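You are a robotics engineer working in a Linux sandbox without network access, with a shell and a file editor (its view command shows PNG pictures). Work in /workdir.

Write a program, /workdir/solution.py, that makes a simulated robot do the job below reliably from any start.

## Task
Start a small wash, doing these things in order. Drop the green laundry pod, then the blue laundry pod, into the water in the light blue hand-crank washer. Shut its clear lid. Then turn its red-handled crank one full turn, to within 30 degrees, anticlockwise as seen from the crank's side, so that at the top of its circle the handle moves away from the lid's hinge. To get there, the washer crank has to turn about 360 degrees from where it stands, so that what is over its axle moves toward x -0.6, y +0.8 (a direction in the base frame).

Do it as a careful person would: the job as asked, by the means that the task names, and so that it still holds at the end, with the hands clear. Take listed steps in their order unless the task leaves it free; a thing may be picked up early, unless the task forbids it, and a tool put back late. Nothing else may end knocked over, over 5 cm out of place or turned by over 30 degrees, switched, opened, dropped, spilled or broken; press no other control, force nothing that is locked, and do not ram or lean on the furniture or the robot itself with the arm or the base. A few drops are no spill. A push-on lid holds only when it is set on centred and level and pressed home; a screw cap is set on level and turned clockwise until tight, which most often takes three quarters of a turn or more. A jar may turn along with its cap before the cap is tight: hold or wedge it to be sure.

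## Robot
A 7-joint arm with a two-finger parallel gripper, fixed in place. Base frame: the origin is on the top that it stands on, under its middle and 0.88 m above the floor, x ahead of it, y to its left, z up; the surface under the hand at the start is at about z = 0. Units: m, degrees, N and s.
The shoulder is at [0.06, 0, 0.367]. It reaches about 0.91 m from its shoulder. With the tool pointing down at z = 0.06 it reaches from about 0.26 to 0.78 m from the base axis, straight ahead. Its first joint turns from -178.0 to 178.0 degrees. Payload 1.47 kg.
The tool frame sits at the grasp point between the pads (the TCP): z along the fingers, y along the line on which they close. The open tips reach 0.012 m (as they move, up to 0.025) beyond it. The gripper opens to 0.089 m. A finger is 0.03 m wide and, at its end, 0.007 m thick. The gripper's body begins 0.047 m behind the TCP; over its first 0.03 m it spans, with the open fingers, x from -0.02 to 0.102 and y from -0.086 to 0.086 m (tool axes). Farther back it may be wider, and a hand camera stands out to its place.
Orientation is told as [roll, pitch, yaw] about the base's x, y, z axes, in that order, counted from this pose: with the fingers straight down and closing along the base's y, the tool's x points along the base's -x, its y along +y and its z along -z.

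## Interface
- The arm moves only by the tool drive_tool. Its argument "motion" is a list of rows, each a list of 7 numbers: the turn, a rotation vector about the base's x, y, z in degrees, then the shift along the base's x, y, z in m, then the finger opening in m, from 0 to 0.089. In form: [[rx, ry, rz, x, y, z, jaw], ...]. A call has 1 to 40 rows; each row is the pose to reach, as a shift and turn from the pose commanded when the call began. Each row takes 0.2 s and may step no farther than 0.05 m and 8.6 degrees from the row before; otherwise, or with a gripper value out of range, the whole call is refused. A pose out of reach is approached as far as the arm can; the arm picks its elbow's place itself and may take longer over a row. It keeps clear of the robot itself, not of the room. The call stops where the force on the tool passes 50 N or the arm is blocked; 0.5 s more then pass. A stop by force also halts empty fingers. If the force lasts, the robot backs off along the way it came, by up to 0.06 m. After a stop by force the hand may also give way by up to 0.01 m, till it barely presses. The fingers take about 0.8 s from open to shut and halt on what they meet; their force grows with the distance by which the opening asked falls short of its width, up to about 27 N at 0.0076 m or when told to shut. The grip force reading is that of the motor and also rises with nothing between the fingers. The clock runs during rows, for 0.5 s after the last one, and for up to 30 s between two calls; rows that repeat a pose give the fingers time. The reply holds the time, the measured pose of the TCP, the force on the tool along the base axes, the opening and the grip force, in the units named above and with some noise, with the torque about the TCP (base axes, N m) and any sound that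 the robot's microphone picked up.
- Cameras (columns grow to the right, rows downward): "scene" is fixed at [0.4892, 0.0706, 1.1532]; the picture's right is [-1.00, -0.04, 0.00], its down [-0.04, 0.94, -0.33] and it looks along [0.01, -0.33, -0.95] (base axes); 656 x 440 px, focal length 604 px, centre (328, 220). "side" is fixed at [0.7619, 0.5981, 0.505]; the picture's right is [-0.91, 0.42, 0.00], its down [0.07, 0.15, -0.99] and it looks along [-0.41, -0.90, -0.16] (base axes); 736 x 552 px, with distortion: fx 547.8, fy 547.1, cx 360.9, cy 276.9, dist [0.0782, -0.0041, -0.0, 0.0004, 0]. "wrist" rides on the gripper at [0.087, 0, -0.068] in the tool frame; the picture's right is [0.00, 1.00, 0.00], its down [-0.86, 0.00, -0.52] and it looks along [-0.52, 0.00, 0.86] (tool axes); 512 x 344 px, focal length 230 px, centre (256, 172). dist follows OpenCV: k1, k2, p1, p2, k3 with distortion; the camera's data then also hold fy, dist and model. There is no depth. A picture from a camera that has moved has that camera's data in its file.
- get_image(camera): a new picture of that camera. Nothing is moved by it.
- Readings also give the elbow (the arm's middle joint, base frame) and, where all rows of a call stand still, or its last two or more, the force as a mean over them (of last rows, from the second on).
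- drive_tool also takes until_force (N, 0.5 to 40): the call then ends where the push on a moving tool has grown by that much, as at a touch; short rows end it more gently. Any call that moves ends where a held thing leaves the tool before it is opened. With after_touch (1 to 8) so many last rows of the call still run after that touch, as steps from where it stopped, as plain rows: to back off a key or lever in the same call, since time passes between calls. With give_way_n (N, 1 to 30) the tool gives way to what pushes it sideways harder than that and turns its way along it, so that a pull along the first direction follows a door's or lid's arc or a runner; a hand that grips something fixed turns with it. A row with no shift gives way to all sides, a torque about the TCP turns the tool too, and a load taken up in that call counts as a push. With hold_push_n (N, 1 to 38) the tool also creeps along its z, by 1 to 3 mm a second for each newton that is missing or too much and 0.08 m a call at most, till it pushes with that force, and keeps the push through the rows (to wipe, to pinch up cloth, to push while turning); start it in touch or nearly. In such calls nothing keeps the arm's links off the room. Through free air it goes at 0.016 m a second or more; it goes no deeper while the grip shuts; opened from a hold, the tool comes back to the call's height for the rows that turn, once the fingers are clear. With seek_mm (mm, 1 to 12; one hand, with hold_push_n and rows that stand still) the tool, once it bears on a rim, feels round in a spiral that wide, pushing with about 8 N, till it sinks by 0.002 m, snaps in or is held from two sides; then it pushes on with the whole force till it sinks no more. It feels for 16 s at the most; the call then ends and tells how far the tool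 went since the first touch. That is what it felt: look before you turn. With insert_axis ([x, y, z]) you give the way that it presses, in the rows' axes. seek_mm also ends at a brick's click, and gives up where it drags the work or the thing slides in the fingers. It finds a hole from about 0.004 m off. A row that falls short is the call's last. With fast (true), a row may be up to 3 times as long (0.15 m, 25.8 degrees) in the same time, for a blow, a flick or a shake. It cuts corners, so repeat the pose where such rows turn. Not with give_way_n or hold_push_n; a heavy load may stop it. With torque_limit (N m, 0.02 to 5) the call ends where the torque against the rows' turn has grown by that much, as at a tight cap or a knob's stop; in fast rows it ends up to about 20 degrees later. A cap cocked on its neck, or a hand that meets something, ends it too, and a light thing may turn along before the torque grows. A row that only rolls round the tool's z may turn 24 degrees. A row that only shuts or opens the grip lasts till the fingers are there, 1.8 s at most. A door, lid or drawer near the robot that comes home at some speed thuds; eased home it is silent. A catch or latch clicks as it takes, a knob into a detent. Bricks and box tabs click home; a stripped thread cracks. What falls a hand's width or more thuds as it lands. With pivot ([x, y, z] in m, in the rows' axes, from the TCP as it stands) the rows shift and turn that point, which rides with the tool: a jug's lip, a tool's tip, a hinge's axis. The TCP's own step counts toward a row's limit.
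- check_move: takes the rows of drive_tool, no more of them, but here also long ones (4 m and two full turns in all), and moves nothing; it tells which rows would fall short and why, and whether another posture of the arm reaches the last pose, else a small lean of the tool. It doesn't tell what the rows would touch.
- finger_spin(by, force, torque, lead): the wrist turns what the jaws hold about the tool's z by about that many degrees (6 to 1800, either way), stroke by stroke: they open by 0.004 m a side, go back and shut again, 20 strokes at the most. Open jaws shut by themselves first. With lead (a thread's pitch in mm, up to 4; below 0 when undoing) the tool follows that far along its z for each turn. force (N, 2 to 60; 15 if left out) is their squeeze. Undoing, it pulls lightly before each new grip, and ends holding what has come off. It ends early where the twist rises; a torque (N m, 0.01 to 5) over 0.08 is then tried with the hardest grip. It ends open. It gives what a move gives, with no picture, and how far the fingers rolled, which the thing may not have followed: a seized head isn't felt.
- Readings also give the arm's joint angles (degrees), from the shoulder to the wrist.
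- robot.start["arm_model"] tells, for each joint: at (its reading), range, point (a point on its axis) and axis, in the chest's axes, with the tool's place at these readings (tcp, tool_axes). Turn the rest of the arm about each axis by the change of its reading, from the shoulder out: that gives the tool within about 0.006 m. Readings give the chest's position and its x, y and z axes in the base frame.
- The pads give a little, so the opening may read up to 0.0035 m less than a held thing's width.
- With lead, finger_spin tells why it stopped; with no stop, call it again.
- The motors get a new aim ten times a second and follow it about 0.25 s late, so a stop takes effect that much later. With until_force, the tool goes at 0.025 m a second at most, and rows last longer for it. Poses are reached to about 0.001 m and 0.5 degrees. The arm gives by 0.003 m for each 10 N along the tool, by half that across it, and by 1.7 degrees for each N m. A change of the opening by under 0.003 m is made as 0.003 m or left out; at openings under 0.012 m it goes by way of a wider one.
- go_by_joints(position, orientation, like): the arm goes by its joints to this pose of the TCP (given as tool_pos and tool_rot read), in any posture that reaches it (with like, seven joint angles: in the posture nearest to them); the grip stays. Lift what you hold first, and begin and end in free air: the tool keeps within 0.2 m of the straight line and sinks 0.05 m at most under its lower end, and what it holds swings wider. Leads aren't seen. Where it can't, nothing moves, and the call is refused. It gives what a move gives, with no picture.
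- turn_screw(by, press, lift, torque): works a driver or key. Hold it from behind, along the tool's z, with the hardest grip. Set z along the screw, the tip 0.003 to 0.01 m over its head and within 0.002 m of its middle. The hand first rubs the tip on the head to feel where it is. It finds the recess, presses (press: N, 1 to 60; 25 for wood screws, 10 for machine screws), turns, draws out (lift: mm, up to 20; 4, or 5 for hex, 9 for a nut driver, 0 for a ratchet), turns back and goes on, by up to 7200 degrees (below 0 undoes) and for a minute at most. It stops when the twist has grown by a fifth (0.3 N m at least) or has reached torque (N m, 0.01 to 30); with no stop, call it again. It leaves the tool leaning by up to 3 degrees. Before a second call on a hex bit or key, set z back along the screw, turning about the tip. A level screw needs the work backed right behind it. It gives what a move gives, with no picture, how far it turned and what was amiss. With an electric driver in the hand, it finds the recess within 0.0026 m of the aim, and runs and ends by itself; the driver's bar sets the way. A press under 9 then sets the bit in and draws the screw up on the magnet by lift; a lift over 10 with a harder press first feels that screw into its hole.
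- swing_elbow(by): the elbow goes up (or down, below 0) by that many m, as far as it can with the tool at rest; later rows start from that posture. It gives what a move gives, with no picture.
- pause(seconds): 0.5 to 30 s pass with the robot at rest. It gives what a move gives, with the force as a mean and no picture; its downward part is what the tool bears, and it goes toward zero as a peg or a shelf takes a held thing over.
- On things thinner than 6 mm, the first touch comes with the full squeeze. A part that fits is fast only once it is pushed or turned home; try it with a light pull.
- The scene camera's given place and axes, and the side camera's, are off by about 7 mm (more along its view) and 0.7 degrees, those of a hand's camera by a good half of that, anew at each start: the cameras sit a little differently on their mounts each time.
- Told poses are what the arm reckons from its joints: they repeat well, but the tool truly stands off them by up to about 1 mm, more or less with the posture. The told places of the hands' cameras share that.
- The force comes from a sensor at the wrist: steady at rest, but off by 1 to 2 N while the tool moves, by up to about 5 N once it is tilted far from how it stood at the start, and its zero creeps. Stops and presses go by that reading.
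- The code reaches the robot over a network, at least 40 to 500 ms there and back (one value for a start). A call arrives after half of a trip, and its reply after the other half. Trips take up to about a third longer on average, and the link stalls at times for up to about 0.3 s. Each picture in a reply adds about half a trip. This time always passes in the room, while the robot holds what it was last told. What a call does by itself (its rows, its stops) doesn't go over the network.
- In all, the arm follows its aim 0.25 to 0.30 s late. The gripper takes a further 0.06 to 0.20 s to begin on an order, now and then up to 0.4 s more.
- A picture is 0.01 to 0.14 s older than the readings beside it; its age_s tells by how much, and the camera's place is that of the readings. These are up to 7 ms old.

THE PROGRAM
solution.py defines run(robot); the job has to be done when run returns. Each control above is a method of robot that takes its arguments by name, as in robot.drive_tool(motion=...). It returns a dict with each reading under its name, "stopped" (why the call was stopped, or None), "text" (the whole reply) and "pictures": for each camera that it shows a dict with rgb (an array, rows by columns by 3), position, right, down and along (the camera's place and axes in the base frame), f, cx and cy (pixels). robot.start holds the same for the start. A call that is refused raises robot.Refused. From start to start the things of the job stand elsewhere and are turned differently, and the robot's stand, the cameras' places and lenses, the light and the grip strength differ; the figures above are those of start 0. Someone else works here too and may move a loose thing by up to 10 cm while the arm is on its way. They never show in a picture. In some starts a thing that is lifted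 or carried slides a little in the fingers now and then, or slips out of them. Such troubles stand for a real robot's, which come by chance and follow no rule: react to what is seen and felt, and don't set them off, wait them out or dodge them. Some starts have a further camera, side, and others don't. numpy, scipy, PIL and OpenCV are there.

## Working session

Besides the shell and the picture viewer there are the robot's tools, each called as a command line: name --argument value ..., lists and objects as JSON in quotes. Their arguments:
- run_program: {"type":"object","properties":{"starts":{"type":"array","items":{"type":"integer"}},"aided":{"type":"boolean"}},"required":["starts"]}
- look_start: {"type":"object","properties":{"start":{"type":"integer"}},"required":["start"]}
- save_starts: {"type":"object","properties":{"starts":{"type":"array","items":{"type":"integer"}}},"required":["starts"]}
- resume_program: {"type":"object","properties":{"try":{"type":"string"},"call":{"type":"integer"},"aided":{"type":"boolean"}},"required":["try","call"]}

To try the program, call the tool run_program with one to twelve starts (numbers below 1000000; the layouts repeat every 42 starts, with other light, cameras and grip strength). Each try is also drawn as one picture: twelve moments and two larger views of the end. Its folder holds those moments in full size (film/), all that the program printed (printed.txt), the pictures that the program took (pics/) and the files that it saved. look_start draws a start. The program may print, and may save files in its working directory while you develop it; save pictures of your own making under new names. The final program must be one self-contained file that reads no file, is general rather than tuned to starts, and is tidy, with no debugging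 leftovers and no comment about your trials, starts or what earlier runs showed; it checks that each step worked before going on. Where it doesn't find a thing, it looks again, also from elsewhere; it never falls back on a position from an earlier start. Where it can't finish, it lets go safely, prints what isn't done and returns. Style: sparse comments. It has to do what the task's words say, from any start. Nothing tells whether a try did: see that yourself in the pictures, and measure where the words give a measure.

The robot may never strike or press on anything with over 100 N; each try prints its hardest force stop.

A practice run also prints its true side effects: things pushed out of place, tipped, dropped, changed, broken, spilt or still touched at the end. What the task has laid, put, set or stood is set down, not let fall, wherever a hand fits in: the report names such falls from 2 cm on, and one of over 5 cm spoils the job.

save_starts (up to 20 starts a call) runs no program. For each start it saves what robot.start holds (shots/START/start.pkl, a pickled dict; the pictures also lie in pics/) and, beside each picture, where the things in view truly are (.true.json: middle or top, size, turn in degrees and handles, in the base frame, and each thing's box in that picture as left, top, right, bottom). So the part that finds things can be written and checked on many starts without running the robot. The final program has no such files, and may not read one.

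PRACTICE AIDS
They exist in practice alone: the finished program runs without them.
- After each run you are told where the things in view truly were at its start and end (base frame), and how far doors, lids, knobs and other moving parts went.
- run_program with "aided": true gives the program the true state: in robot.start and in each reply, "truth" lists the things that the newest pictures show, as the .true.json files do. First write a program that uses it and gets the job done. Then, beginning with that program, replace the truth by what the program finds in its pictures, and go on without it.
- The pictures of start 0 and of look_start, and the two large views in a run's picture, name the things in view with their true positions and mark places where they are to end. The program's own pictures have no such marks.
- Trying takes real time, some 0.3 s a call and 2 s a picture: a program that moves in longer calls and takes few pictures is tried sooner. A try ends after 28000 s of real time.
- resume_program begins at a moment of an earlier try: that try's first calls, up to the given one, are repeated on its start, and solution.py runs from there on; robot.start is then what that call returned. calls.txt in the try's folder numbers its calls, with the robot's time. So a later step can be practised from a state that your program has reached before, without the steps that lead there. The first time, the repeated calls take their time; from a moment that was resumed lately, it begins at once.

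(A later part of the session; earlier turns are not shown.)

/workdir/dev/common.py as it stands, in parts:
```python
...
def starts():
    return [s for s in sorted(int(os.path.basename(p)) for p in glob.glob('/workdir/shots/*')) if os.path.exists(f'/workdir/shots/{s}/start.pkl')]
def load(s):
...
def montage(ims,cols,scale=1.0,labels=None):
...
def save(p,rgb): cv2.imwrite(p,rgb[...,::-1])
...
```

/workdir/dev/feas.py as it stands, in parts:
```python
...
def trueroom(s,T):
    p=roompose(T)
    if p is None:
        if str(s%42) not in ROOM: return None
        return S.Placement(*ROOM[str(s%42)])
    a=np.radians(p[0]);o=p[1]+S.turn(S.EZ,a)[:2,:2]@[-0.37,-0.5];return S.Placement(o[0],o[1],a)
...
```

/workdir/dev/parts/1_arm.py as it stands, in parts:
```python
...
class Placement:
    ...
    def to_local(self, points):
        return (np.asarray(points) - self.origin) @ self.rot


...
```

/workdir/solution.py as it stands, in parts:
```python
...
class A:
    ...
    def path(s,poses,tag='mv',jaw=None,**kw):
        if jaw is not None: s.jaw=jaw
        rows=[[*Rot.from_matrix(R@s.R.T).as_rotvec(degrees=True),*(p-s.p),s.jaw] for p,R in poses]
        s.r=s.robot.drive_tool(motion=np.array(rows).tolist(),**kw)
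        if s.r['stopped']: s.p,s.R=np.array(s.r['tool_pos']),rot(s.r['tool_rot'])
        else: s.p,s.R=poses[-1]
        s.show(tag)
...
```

View /workdir/start0/pics/000_scene.png

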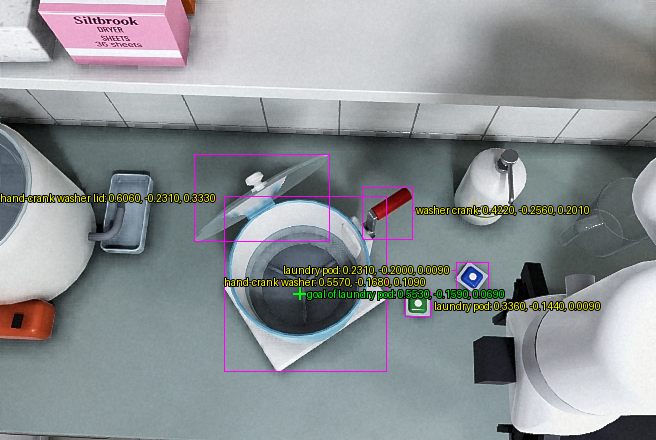

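View /workdir/dev/m_scene0.png

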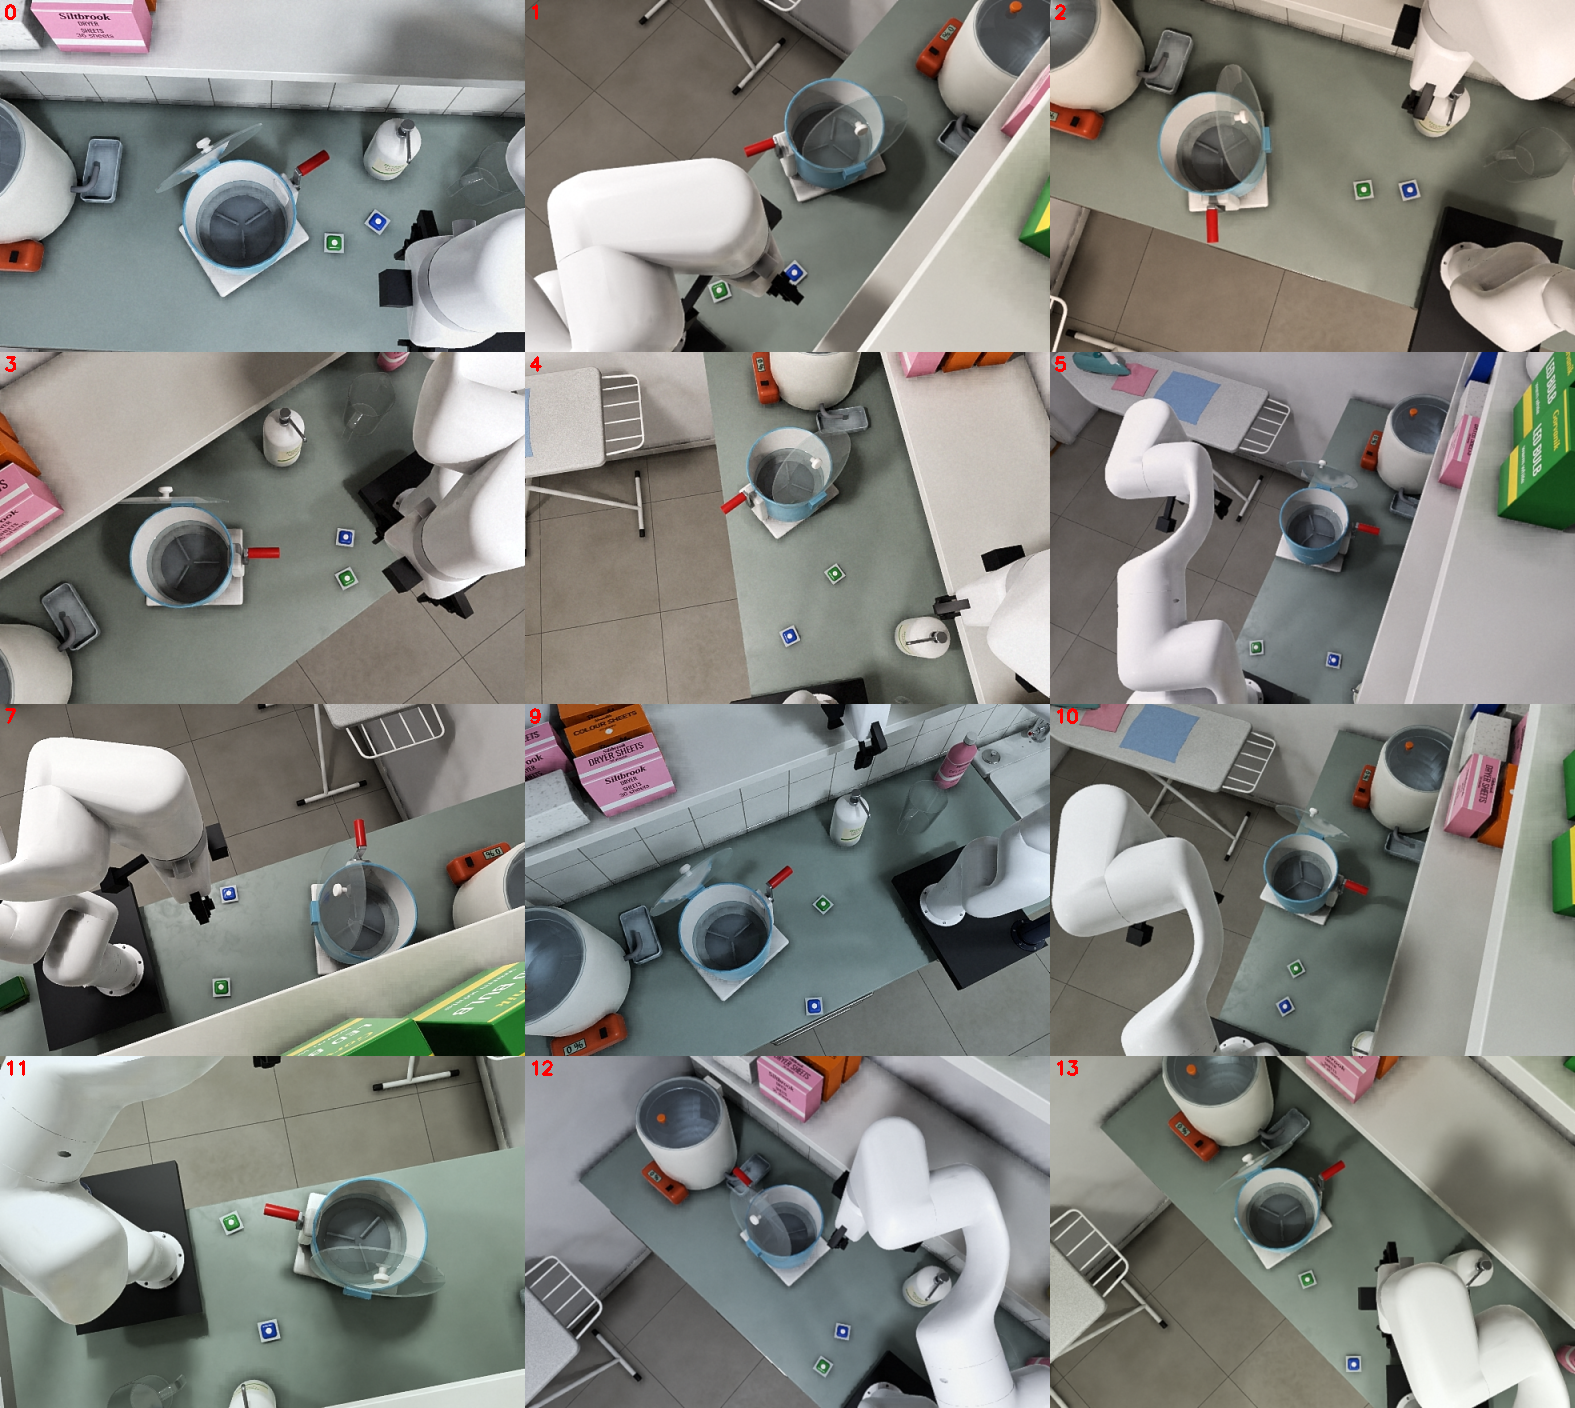

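```bash
cd /workdir; cat dev/ortho.py dev/wov.py; cat solution.py | tail -60; ls runs; python -c "
import sys;sys.path.insert(0,'dev')
from common import *
d,T=load(12);print(json.dumps(T,indent=0)[:3000].replace('\n',' '))"
```

```text
from common import *
from kin import *
def ortho(cam,z,xs,ys,pose=(0,np.zeros(2))):
    X,Y=np.meshgrid(xs,ys);a=np.radians(pose[0])
    P=np.stack([np.cos(a)*X-np.sin(a)*Y+pose[1][0],np.sin(a)*X+np.cos(a)*Y+pose[1][1],X*0+z],-1)
    uv,d=proj(cam,P);uv[d<0.05]=-9
    return cv2.remap(cam['rgb'],uv[...,0].astype(np.float32)-.5,uv[...,1].astype(np.float32)-.5,cv2.INTER_LINEAR)
def grid(im,xs,ys,step=0.1):
    im=im.copy()
    for v in np.arange(-2,2,step):
        x=int(round((v-xs[0])/(xs[1]-xs[0])));y=int(round((v-ys[0])/(ys[1]-ys[0])))
        cv2.line(im,(x,0),(x,9999),(255,255,0),1);cv2.line(im,(0,y),(9999,y),(255,255,0),1)
        cv2.putText(im,'%.1f'%v,(x+2,12),0,0.4,(255,0,0));cv2.putText(im,'%.1f'%v,(2,y-2),0,0.4,(255,0,0))
    return im
if __name__=='__main__':
    xs=np.arange(-0.5,1.45,0.00125);ys=np.arange(0.3,-0.6,-0.00125)
    L={0:[],0.59:[]}
    for s in starts():
        d,T=load(s);p=roompose(T)
        if p is None: print(s,None,end='; ');continue
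        a=np.radians(-p[0]);b=-np.array([[np.cos(a),-np.sin(a)],[np.sin(a),np.cos(a)]])@p[1]
        print(s,p[0],b.round(2),end='; ')
        for z in L: L[z].append(ortho(d['pictures']['scene'],z,xs,ys,p))
    out=[]
    for z in L:
        A=np.array(L[z]);M=np.zeros(A.shape[1:],np.uint8)
        for r in range(A.shape[1]):
            B=A[:,r].astype(np.float32);B[B.sum(2)==0]=np.nan
            M[r]=np.nan_to_num(np.nanmedian(B,0))
        out.append(grid(M,xs,ys))
    save('a.png',np.vstack(out))
from common import *
from kin import *
def circ(c,a,b,r,n=48): t=np.linspace(0,2*np.pi,n+1)[:,None];return np.array(c)+r*(np.cos(t)*a+np.sin(t)*b)
def box(lo,hi):
    L=[]
    for ax in range(3):
        o=[i for i in range(3) if i!=ax]
        for u in (lo,hi):
            for v in (lo,hi):
                p=np.zeros((2,3));p[:,o[0]]=u[o[0]];p[:,o[1]]=v[o[1]];p[:,ax]=lo[ax],hi[ax];L.append(p)
    return L
ex,ey,ez=np.eye(3)
def model(lid):
    t=np.radians(lid);u=np.array([0,-np.cos(t),np.sin(t)]);n=np.array([0,np.sin(t),np.cos(t)]);H=np.array([0,.12,.216])
    return [circ((0,0,.214),ex,ey,.108),circ((0,0,.012),ex,ey,.092),circ((.15,0,.225),ey,ez,.011),circ((.22,0,.225),ey,ez,.011),circ(H+.12*u+.002*n,ex,u,.108),circ(H+.171*u+.026*n,ex,u,.012)]+box((-.11,-.105,0),(.135,.105,.012))+box((.108,-.025,.012),(.133,.025,.2))+box((-.025,.105,.195),(.025,.128,.222))
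ims=[]
for run,ks in (('006',[7,11,12,15]),('008',[0,1])):
    P,c,X=pickle.load(open(f'../runs/{run}_start29/pics.pkl','rb'));P=[p for p in P if p[0]=='wrist']
    Rw=np.c_[X,np.cross(ez,X),ez]
    for k in ks:
        cam=P[k][1];im=cv2.resize(cam['rgb'],None,fx=2,fy=2,interpolation=cv2.INTER_CUBIC)
        for L in model(74.7):
            uv,z=proj(cam,L@Rw.T+c)
            if z.min()>0.02: cv2.polylines(im,[np.round(uv*2).astype(np.int32)],False,(255,255,0),1)
        x0={7:0,11:250,12:400,15:300,0:150,1:150}[k];ims.append(im[:,x0:x0+760] if k not in(11,12,15) else im[150:,x0:x0+760])
save('a.png',montage([ims[i] for i in (0,1,3,4)],2))
    J[:,3]*=-1
    return J
import pickle
def ik(p,R,q):
    q=np.array(q,float)
    for i in range(200):
        M=fk(q)[-1];e=np.r_[p-M[:3,3],Rot.from_matrix(R@M[:3,:3].T).as_rotvec()]
        if np.abs(e).max()<1e-5: break
        J=jac(q);d=J.T@np.linalg.solve(J@J.T+1e-4*np.eye(6),e);q+=np.degrees(d*min(1,0.2/np.abs(d).max()))
        q=np.clip(q,[-172,-114,-172,0,-172,-92,-172],[172,116,172,178,172,175,172])
    return q
def frame(z,x):
    z=np.array(z,float);z/=np.linalg.norm(z);x=np.array(x,float);x-=z*(x@z);x/=np.linalg.norm(x)
    return np.c_[x,np.cross(z,x),z]
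class A:
    def __init__(s,robot):
        s.robot=robot;s.r=robot.start;s.jaw=0.089;s.T=robot.start['truth'];s.pics=[]
    def thing(s,n): return [t for t in s.r.get('truth',s.T) if t['name']==n]
    def show(s,tag):
        r=s.r;print(tag,r['t'],r['stopped'],r['tool_pos'],r['tool_rot'],'F',r['wrist_force'],r['ft_torque'],r['opening'],r['grip_force'],r['joint angles'],[t['now'] for t in r.get('truth',[]) if 'now' in t],[l for l in r['text'].split('\n') if 'sound' in l or 'hear' in l])
    def joints(s,p,R,like):
        q=ik(p,R,like)
        s.r=s.robot.go_by_joints(position=list(map(float,p)),orientation=Rot.from_matrix(R@R0).as_euler('xyz',degrees=True).tolist(),like=q.tolist());s.p,s.R=np.array(p),R;s.show('go')
    def path(s,poses,tag='mv',jaw=None,**kw):
        if jaw is not None: s.jaw=jaw
        rows=[[*Rot.from_matrix(R@s.R.T).as_rotvec(degrees=True),*(p-s.p),s.jaw] for p,R in poses]
        s.r=s.robot.drive_tool(motion=np.array(rows).tolist(),**kw)
        if s.r['stopped']: s.p,s.R=np.array(s.r['tool_pos']),rot(s.r['tool_rot'])
        else: s.p,s.R=poses[-1]
        s.show(tag)
    def line(s,p,R=None,step=0.02,**kw):
        R=s.R if R is None else R;p=np.array(p,float);v=Rot.from_matrix(R@s.R.T).as_rotvec()
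        n=int(max(1,np.ceil(np.linalg.norm(p-s.p)/step),np.ceil(np.degrees(np.linalg.norm(v))/6)))
        s.path([(s.p+(p-s.p)*t,Rot.from_rotvec(v*t).as_matrix()@s.R) for t in np.arange(1,n+1)/n],**kw)
    def pic(s,c='wrist'):
        r=s.robot.get_image(camera=c);s.pics.append((c,r['pictures'][c],s.r['joint angles'],r.get('truth')));return r
def run(robot):
    a=A(robot);Z=np.array([0,0,1.])
    C=a.thing('washer crank')[0];L=a.thing('hand-crank washer lid')[0]
    X=np.array(C['axis']);X/=np.linalg.norm(X);Y=np.cross(Z,X);c=np.array(C['pivot'])-0.135*X;c[2]=0
    W=lambda x,y,z:c+x*X+y*Y+z*Z
    a.joints(W(0,0.13,0.5),frame(-Z-0.6*X,-X),[0,20,0,70,0,90,0]);a.pic()
    a.line(W(0,0.13,0.43),jaw=0.0);a.pic();a.pic('side')
    for ang in range(78,-6,-6):
        t=np.radians(max(ang,0))
        u,n=0.205,0.005
        p=W(0,0.12-u*np.cos(t)+n*np.sin(t)+0.015*np.sin(t),0.216+u*np.sin(t)+n*np.cos(t)+0.025)
        a.line(p+0.013*X,tag='lid%d'%ang,step=0.01)
    a.line(a.p-0.02*Z,until_force=10,step=0.002);a.pic();a.pic('side')
    a.line(a.p+0.08*Z,jaw=0.089);a.pic();a.pic('side');a.pic('scene')
    R=frame(-Z-0.35*X,X)
    H=lambda t:W(0.195,-0.075*np.sin(t),0.15+0.075*np.cos(t))
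    a.joints(H(0)-0.08*R[:,2],R,[40,10,-40,120,0,60,-160]);a.pic()
    a.line(H(0)-0.0*R[:,2],jaw=0.06);a.pic()
    a.line(a.p,jaw=0.0);a.pic()
    for k in range(12):
        a.path([(H(np.radians(30*k+6*i)),R) for i in range(1,6)],tag='crank%d'%(30*k+30))
        if k%3==2: a.pic();a.pic('side')
    a.line(a.p,jaw=0.06);a.line(a.p-0.08*R[:,2]);a.pic()
    pickle.dump((a.pics,c,X),open('pics.pkl','wb'))
004_start29
005_start29
006_start29
007_start29
008_start29
{ "hand-crank washer": { "name": "hand-crank washer", "centre": [ 0.606, -0.193, 0.109 ], "size": [ 0.255, 0.237, 0.218 ], "yaw": -6.0, "tilt": 0, "foot_top_z": [ 0.0, 0.218 ], "box": [ 269, 161, 382, 288 ] }, "hand-crank washer lid": { "name": "hand-crank washer lid", "centre": [ 0.612, -0.113, 0.333 ], "handles": [ [ 0.613, -0.105, 0.387 ] ], "moves": "turns", "axis": [ -1.0, 0.1, 0.0 ], "pivot": [ 0.615, -0.083, 0.216 ], "now": 74.7, "shut_open": [ 0.0, 100.0 ], "box": [ 256, 162, 333, 257 ] }, "washer crank": { "name": "washer crank", "centre": [ 0.765, -0.218, 0.201 ], "handles": [ [ 0.787, -0.22, 0.225 ] ], "moves": "turns", "axis": [ 1.0, -0.1, 0.0 ], "pivot": [ 0.737, -0.215, 0.15 ], "now": -0.0, "shut_open": [ 0.0, 360.0 ], "box": [ 260, 139, 291, 179 ] }, "pods": [ { "name": "laundry pod", "centre": [ 0.247, 0.026, 0.009 ], "size": [ 0.04, 0.04, 0.017 ], "yaw": -173.0, "tilt": 0, "foot_top_z": [ 0.0, 0.017 ], "box": [ 332, 0, 353, 15 ] }, { "name": "laundry pod", "centre": [ 0.267, -0.095, 0.009 ], "size": [ 0.04, 0.04, 0.017 ], "yaw": 30.0, "tilt": 0, "foot_top_z": [ 0.0, 0.017 ], "box": [ 276, 0, 302, 28 ] } ], "others": [ { "name": "dryer sheet box", "centre": [ 0.672, -0.305, 0.635 ], "size": [ 0.12, 0.05, 0.09 ], "yaw": -179.0, "tilt": 0, "foot_top_z": [ 0.59, 0.68 ] }, { "name": "colour sheet box",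 "centre": [ 0.672, -0.37, 0.635 ], "size": [ 0.12, 0.05, 0.09 ], "yaw": -178.0, "tilt": 0, "foot_top_z": [ 0.59, 0.68 ] }, { "name": "colour sheet box", "centre": [ 0.672, -0.436, 0.635 ], "size": [ 0.12, 0.05, 0.09 ], "yaw": 178.0, "tilt": 0, "foot_top_z": [ 0.59, 0.68 ] }, { "name": "floor cleaner bottle", "centre": [ 0.04, -0.309, 0.709 ], "size": [ 0.08, 0.056, 0.238 ], "yaw": 172.0, "tilt": 0, "foot_top_z": [ 0.59, 0.828 ] }, { "name": "floor cleaner bottle", "centre": [ 0.041, -0.382, 0.709 ], "size": [ 0.08, 0.056, 0.238 ], "yaw": 175.0, "tilt": 0, "foot_top_z": [ 0.59, 0.828 ] }, { "name": "salt block", "centre": [ 0.814, -0.313, 0.62 ], "size": [ 0.108, 0.068, 0.06 ], "yaw": -177.0, "tilt": 0, "foot_top_z": [ 0.59, 0.65 ] } ] }
```

View /workdir/dev/m_scene1.png

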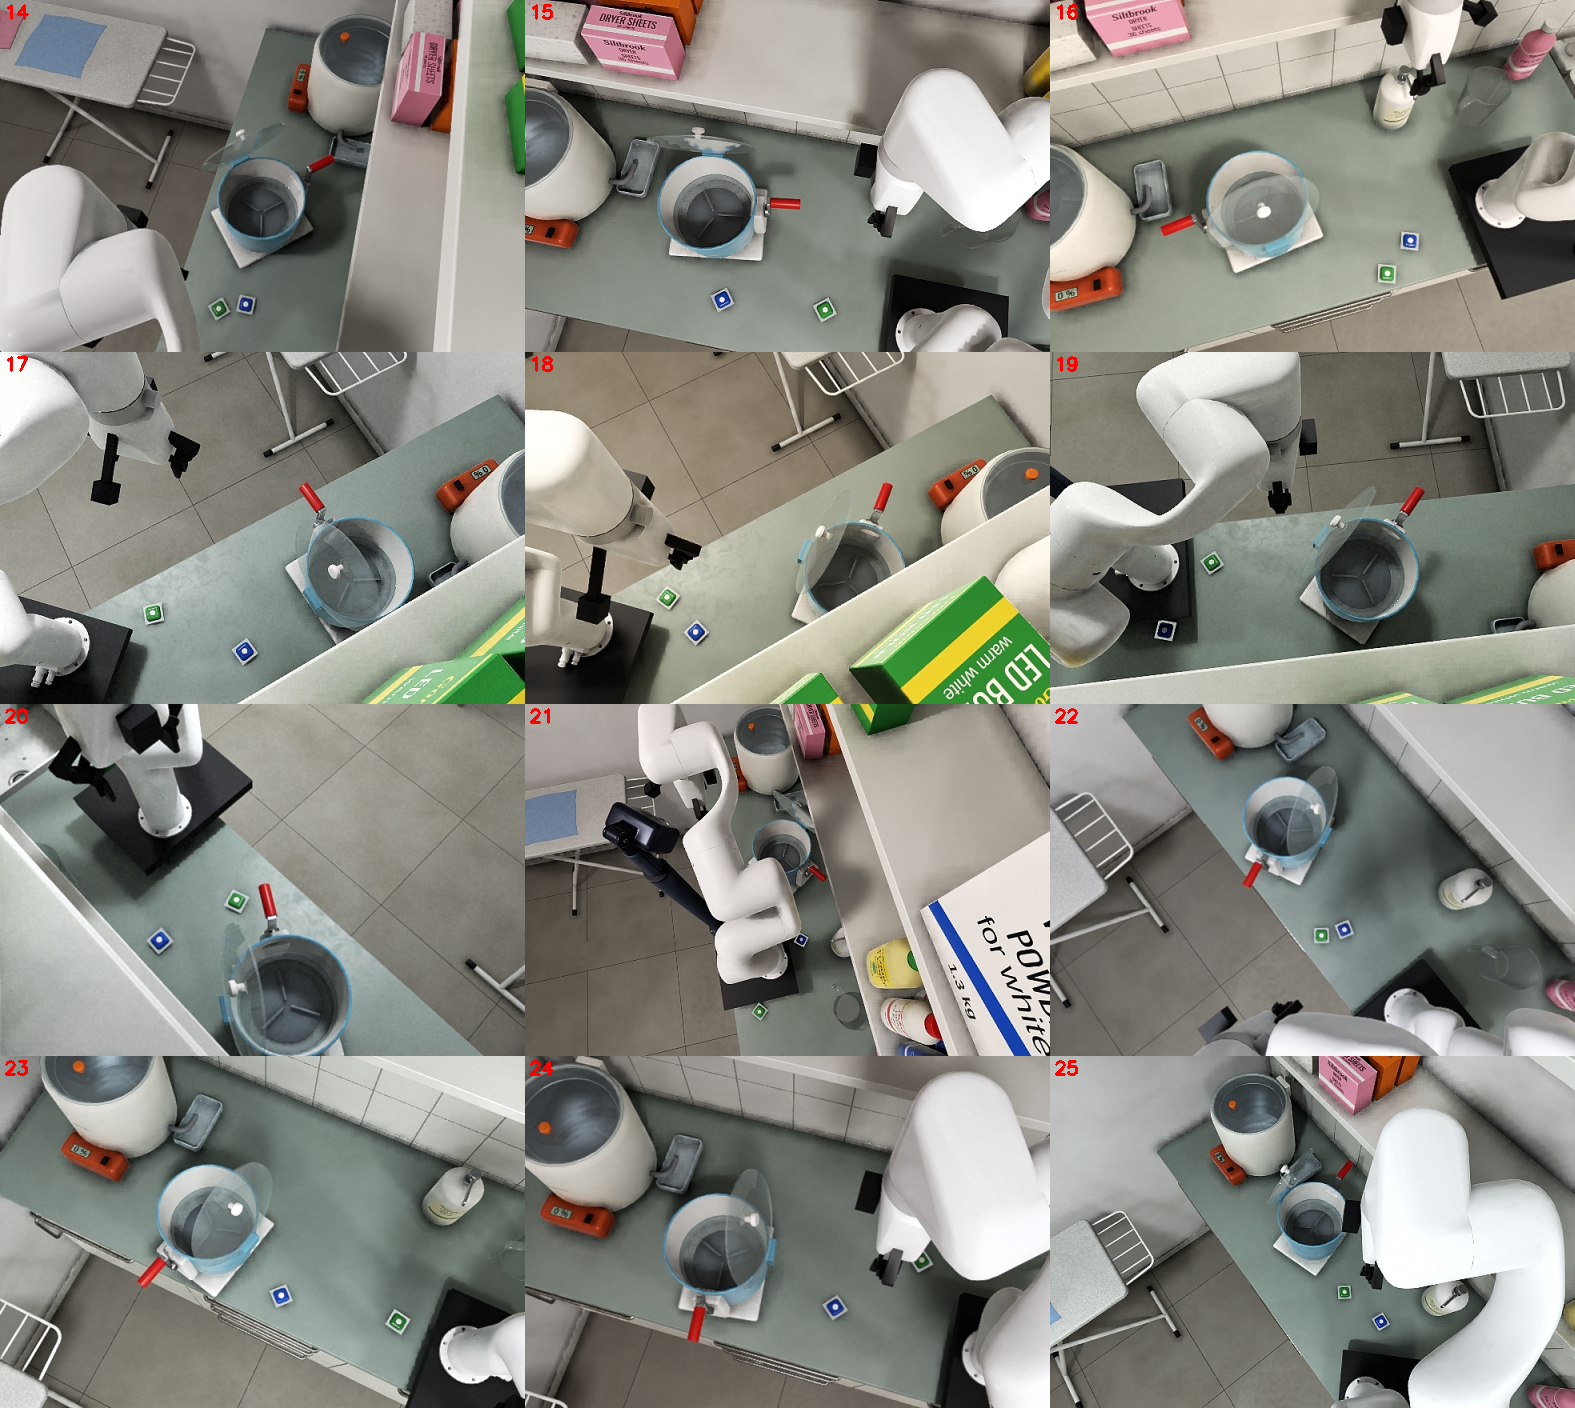

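View /workdir/dev/m_scene2.png

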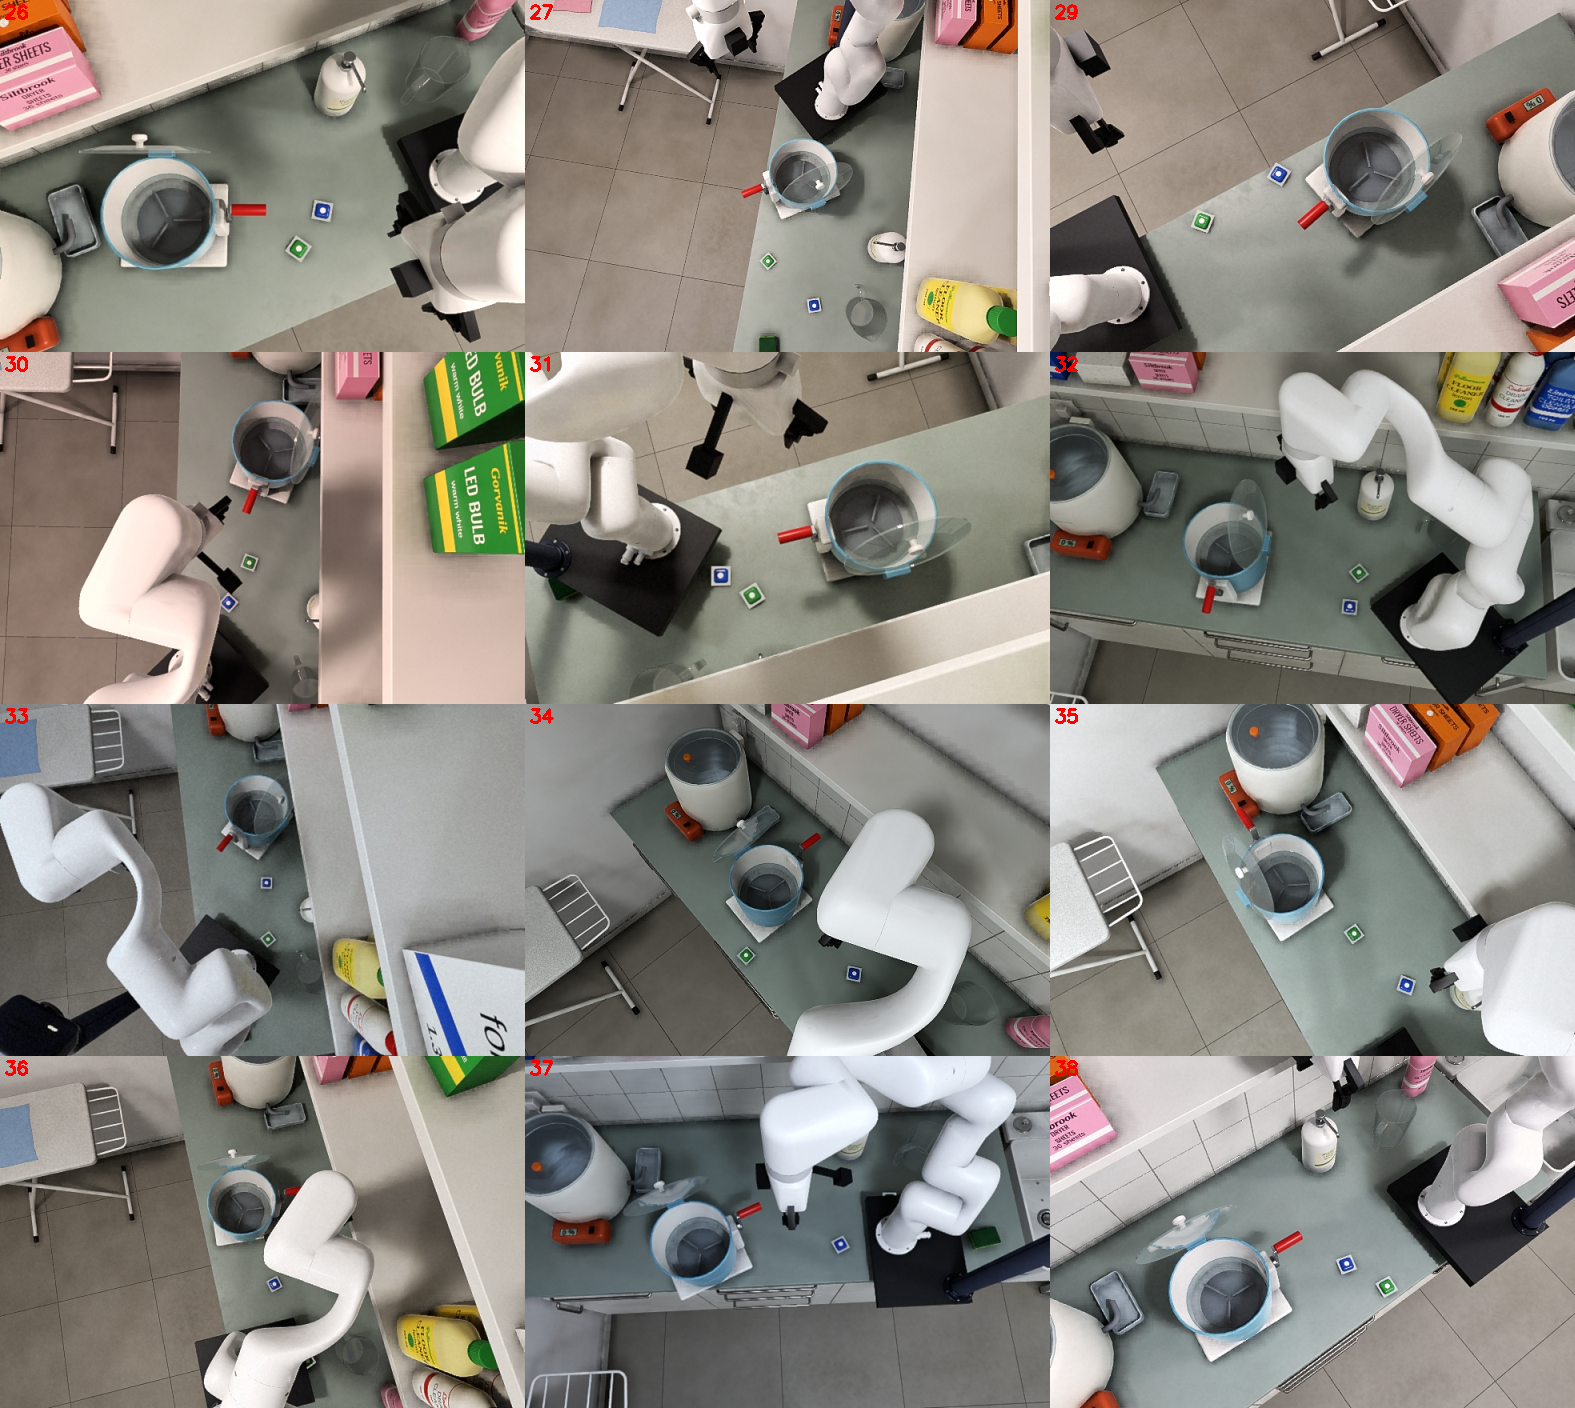

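```bash
cd /workdir/dev; cat > col.py <<'E'
from feas import *
from kin import proj
def rays(cam,step=4):
    h,w=cam['rgb'].shape[:2];v,u=np.mgrid[step//2:h:step,step//2:w:step]
    d=((u+.5-cam['cx'])/cam['f'])[...,None]*cam['right']+((v+.5-cam['cy'])/cam.get('fy',cam['f']))[...,None]*cam['down']+np.array(cam['along'])
    return d,cv2.blur(cam['rgb'],(5,5))[v,u].astype(float)
def wb(rgb):
    p=cv2.blur(rgb,(5,5))[::3,::3].reshape(-1,3).astype(float)+1
    ok=(p.max(1)<250)&(p.min(1)>0.72*p.max(1));p=p[ok];l=p.sum(1);p=p[l>np.percentile(l,85)]
    return np.median(np.log(p/p[:,1:2]),0)
for s in starts():
    d,T=load(s);R=trueroom(s,T)
    if R is None: continue
    o=f'{s:2d}'
    for c in('scene','wrist'):
        cam=d['pictures'][c];D,C=rays(cam);P=np.array(cam['position']);W=wb(cam['rgb'])
        at=lambda z:R.to_local(P+D*((z-P[2])/D[...,2:]))
        a,b=at(0),at(.58);dn=D[...,2]<-.1;L=np.log((C+1)/(C[...,1:2]+1))-W
        cnt=dn&(a[...,1]>.05)&(a[...,1]<.58)&(a[...,0]>.1)&(a[...,0]<1.7)&((b[...,1]>.3)|(P[2]<.6))&(L[...,0]<-.05)&(C[...,1]>50)
        fl=dn&(a[...,1]>.7)&(L[...,0]>.03)&(C[...,1]>50)
        f=lambda m:('%5.2f %5.2f (%4.2f %4.2f) g%3d'%(*np.median(L[m],0)[[0,2]],*(np.percentile(L[m],84,0)-np.percentile(L[m],16,0))[[0,2]]/2,np.median(C[m][:,1])) if m.sum()>50 else ' '*28)
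        o+=f' | wb {W[0]:5.2f} {W[2]:5.2f} cnt {f(cnt)} fl {f(fl)[:11]}'
    print(o)
E
OMP_NUM_THREADS=1 python col.py
```

```text
 0 | wb -0.01  0.01 cnt -0.10  0.00 (0.02 0.02) g142 fl             | wb -0.04  0.02 cnt -0.10  0.00 (0.02 0.03) g146 fl  0.04 -0.04
 1 | wb  0.01 -0.00 cnt -0.06 -0.06 (0.02 0.04) g118 fl  0.07 -0.09 | wb  0.05 -0.04 cnt -0.06 -0.03 (0.01 0.02) g137 fl  0.06 -0.07
 2 | wb  0.07 -0.05 cnt -0.06 -0.08 (0.01 0.02) g125 fl  0.07 -0.11 | wb  0.03 -0.06 cnt -0.07 -0.04 (0.02 0.03) g122 fl  0.06 -0.09
 3 | wb  0.02 -0.02 cnt -0.07 -0.05 (0.01 0.01) g121 fl  0.05 -0.06 | wb  0.05 -0.04 cnt -0.07 -0.05 (0.01 0.01) g117 fl  0.06 -0.08
 4 | wb  0.02 -0.02 cnt -0.07 -0.04 (0.01 0.02) g139 fl  0.05 -0.08 | wb  0.01 -0.01 cnt                              fl  0.05 -0.08
 7 | wb  0.01 -0.02 cnt -0.07 -0.03 (0.01 0.02) g131 fl  0.05 -0.07 | wb -0.01  0.01 cnt -0.08 -0.03 (0.01 0.02) g157 fl  0.05 -0.07
 9 | wb -0.06  0.03 cnt -0.12 -0.01 (0.02 0.04) g111 fl             | wb -0.05  0.01 cnt -0.09 -0.01 (0.02 0.01) g134 fl            
12 | wb -0.01  0.03 cnt -0.11  0.00 (0.01 0.03) g115 fl  0.03 -0.04 | wb -0.02  0.03 cnt -0.09  0.01 (0.02 0.03) g139 fl  0.03 -0.03
13 | wb -0.01 -0.03 cnt -0.09 -0.08 (0.01 0.04) g111 fl  0.04 -0.11 | wb -0.00 -0.03 cnt -0.09 -0.05 (0.02 0.03) g132 fl  0.04 -0.09
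14 | wb  0.01 -0.00 cnt -0.09 -0.05 (0.01 0.04) g102 fl  0.05 -0.10 | wb -0.01 -0.01 cnt -0.08 -0.03 (0.01 0.02) g166 fl  0.04 -0.07
15 | wb  0.01 -0.01 cnt -0.06 -0.07 (0.01 0.01) g128 fl             | wb  0.03 -0.04 cnt -0.06 -0.04 (0.01 0.01) g158 fl  0.06 -0.07
16 | wb  0.04 -0.06 cnt -0.08 -0.04 (0.01 0.02) g150 fl  0.03 -0.06 | wb  0.01 -0.04 cnt -0.08 -0.04 (0.01 0.02) g109 fl  0.04 -0.08
18 | wb  0.02 -0.08 cnt -0.07 -0.02 (0.09 0.08) g154 fl  0.06 -0.09 | wb  0.02 -0.05 cnt -0.06 -0.06 (0.01 0.04) g161 fl  0.05 -0.09
19 | wb -0.00 -0.03 cnt -0.09 -0.05 (0.02 0.02) g125 fl  0.04 -0.10 | wb  0.05 -0.05 cnt -0.10 -0.05 (0.01 0.03) g134 fl  0.03 -0.09
20 | wb -0.02 -0.02 cnt -0.08 -0.01 (0.02 0.03) g146 fl  0.04 -0.06 | wb  0.01 -0.00 cnt -0.10 -0.02 (0.02 0.02) g149 fl  0.03 -0.07
21 | wb  0.03 -0.03 cnt -0.08 -0.06 (0.01 0.01) g114 fl  0.05 -0.09 | wb  0.04 -0.07 cnt -0.08 -0.04 (0.01 0.02) g134 fl            
24 | wb  0.01  0.01 cnt -0.08 -0.07 (0.01 0.05) g105 fl  0.06 -0.11 | wb  0.03 -0.03 cnt -0.08 -0.05 (0.01 0.03) g129 fl  0.05 -0.09
25 | wb -0.02  0.01 cnt -0.10 -0.06 (0.01 0.03) g119 fl  0.03 -0.10 | wb  0.03 -0.01 cnt -0.10 -0.03 (0.02 0.04) g139 fl  0.03 -0.09
30 | wb  0.12 -0.07 cnt -0.07 -0.01 (0.01 0.01) g124 fl  0.05 -0.04 | wb -0.02 -0.01 cnt -0.10  0.05 (0.12 0.09) g132 fl  0.07 -0.03
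31 | wb  0.03 -0.05 cnt -0.06 -0.05 (0.02 0.03) g145 fl  0.05 -0.07 | wb  0.04 -0.06 cnt -0.06 -0.09 (0.01 0.05) g127 fl  0.04 -0.09
32 | wb -0.00 -0.00 cnt -0.09 -0.10 (0.01 0.03) g 94 fl  0.04 -0.13 | wb  0.01 -0.05 cnt -0.09 -0.06 (0.02 0.04) g133 fl  0.04 -0.10
34 | wb -0.02  0.01 cnt -0.09 -0.06 (0.02 0.03) g 89 fl  0.04 -0.10 | wb -0.02 -0.01 cnt -0.08 -0.04 (0.01 0.02) g149 fl  0.04 -0.08
35 | wb -0.01  0.00 cnt -0.08 -0.05 (0.01 0.03) g140 fl  0.04 -0.08 | wb  0.02 -0.01 cnt -0.08 -0.03 (0.02 0.03) g130 fl  0.04 -0.08
36 | wb  0.02 -0.02 cnt -0.07 -0.06 (0.01 0.03) g109 fl  0.06 -0.09 | wb  0.01 -0.01 cnt -0.07 -0.04 (0.01 0.02) g145 fl  0.05 -0.07
38 | wb  0.02  0.00 cnt -0.09 -0.01 (0.01 0.02) g151 fl  0.03 -0.05 | wb -0.05  0.03 cnt -0.09  0.00 (0.02 0.02) g126 fl  0.03 -0.04
40 | wb  0.01 -0.04 cnt -0.07 -0.02 (0.07 0.06) g146 fl  0.05 -0.05 | wb  0.05 -0.04 cnt -0.06 -0.05 (0.01 0.03) g154 fl  0.06 -0.09
```

```bash
cd /workdir/dev; python -c "
from common import *
S=starts()
save('a.png',montage([load(s)[0]['pictures']['wrist']['rgb'] for s in S],6,0.52,S))"
```

```text
(no output)
```

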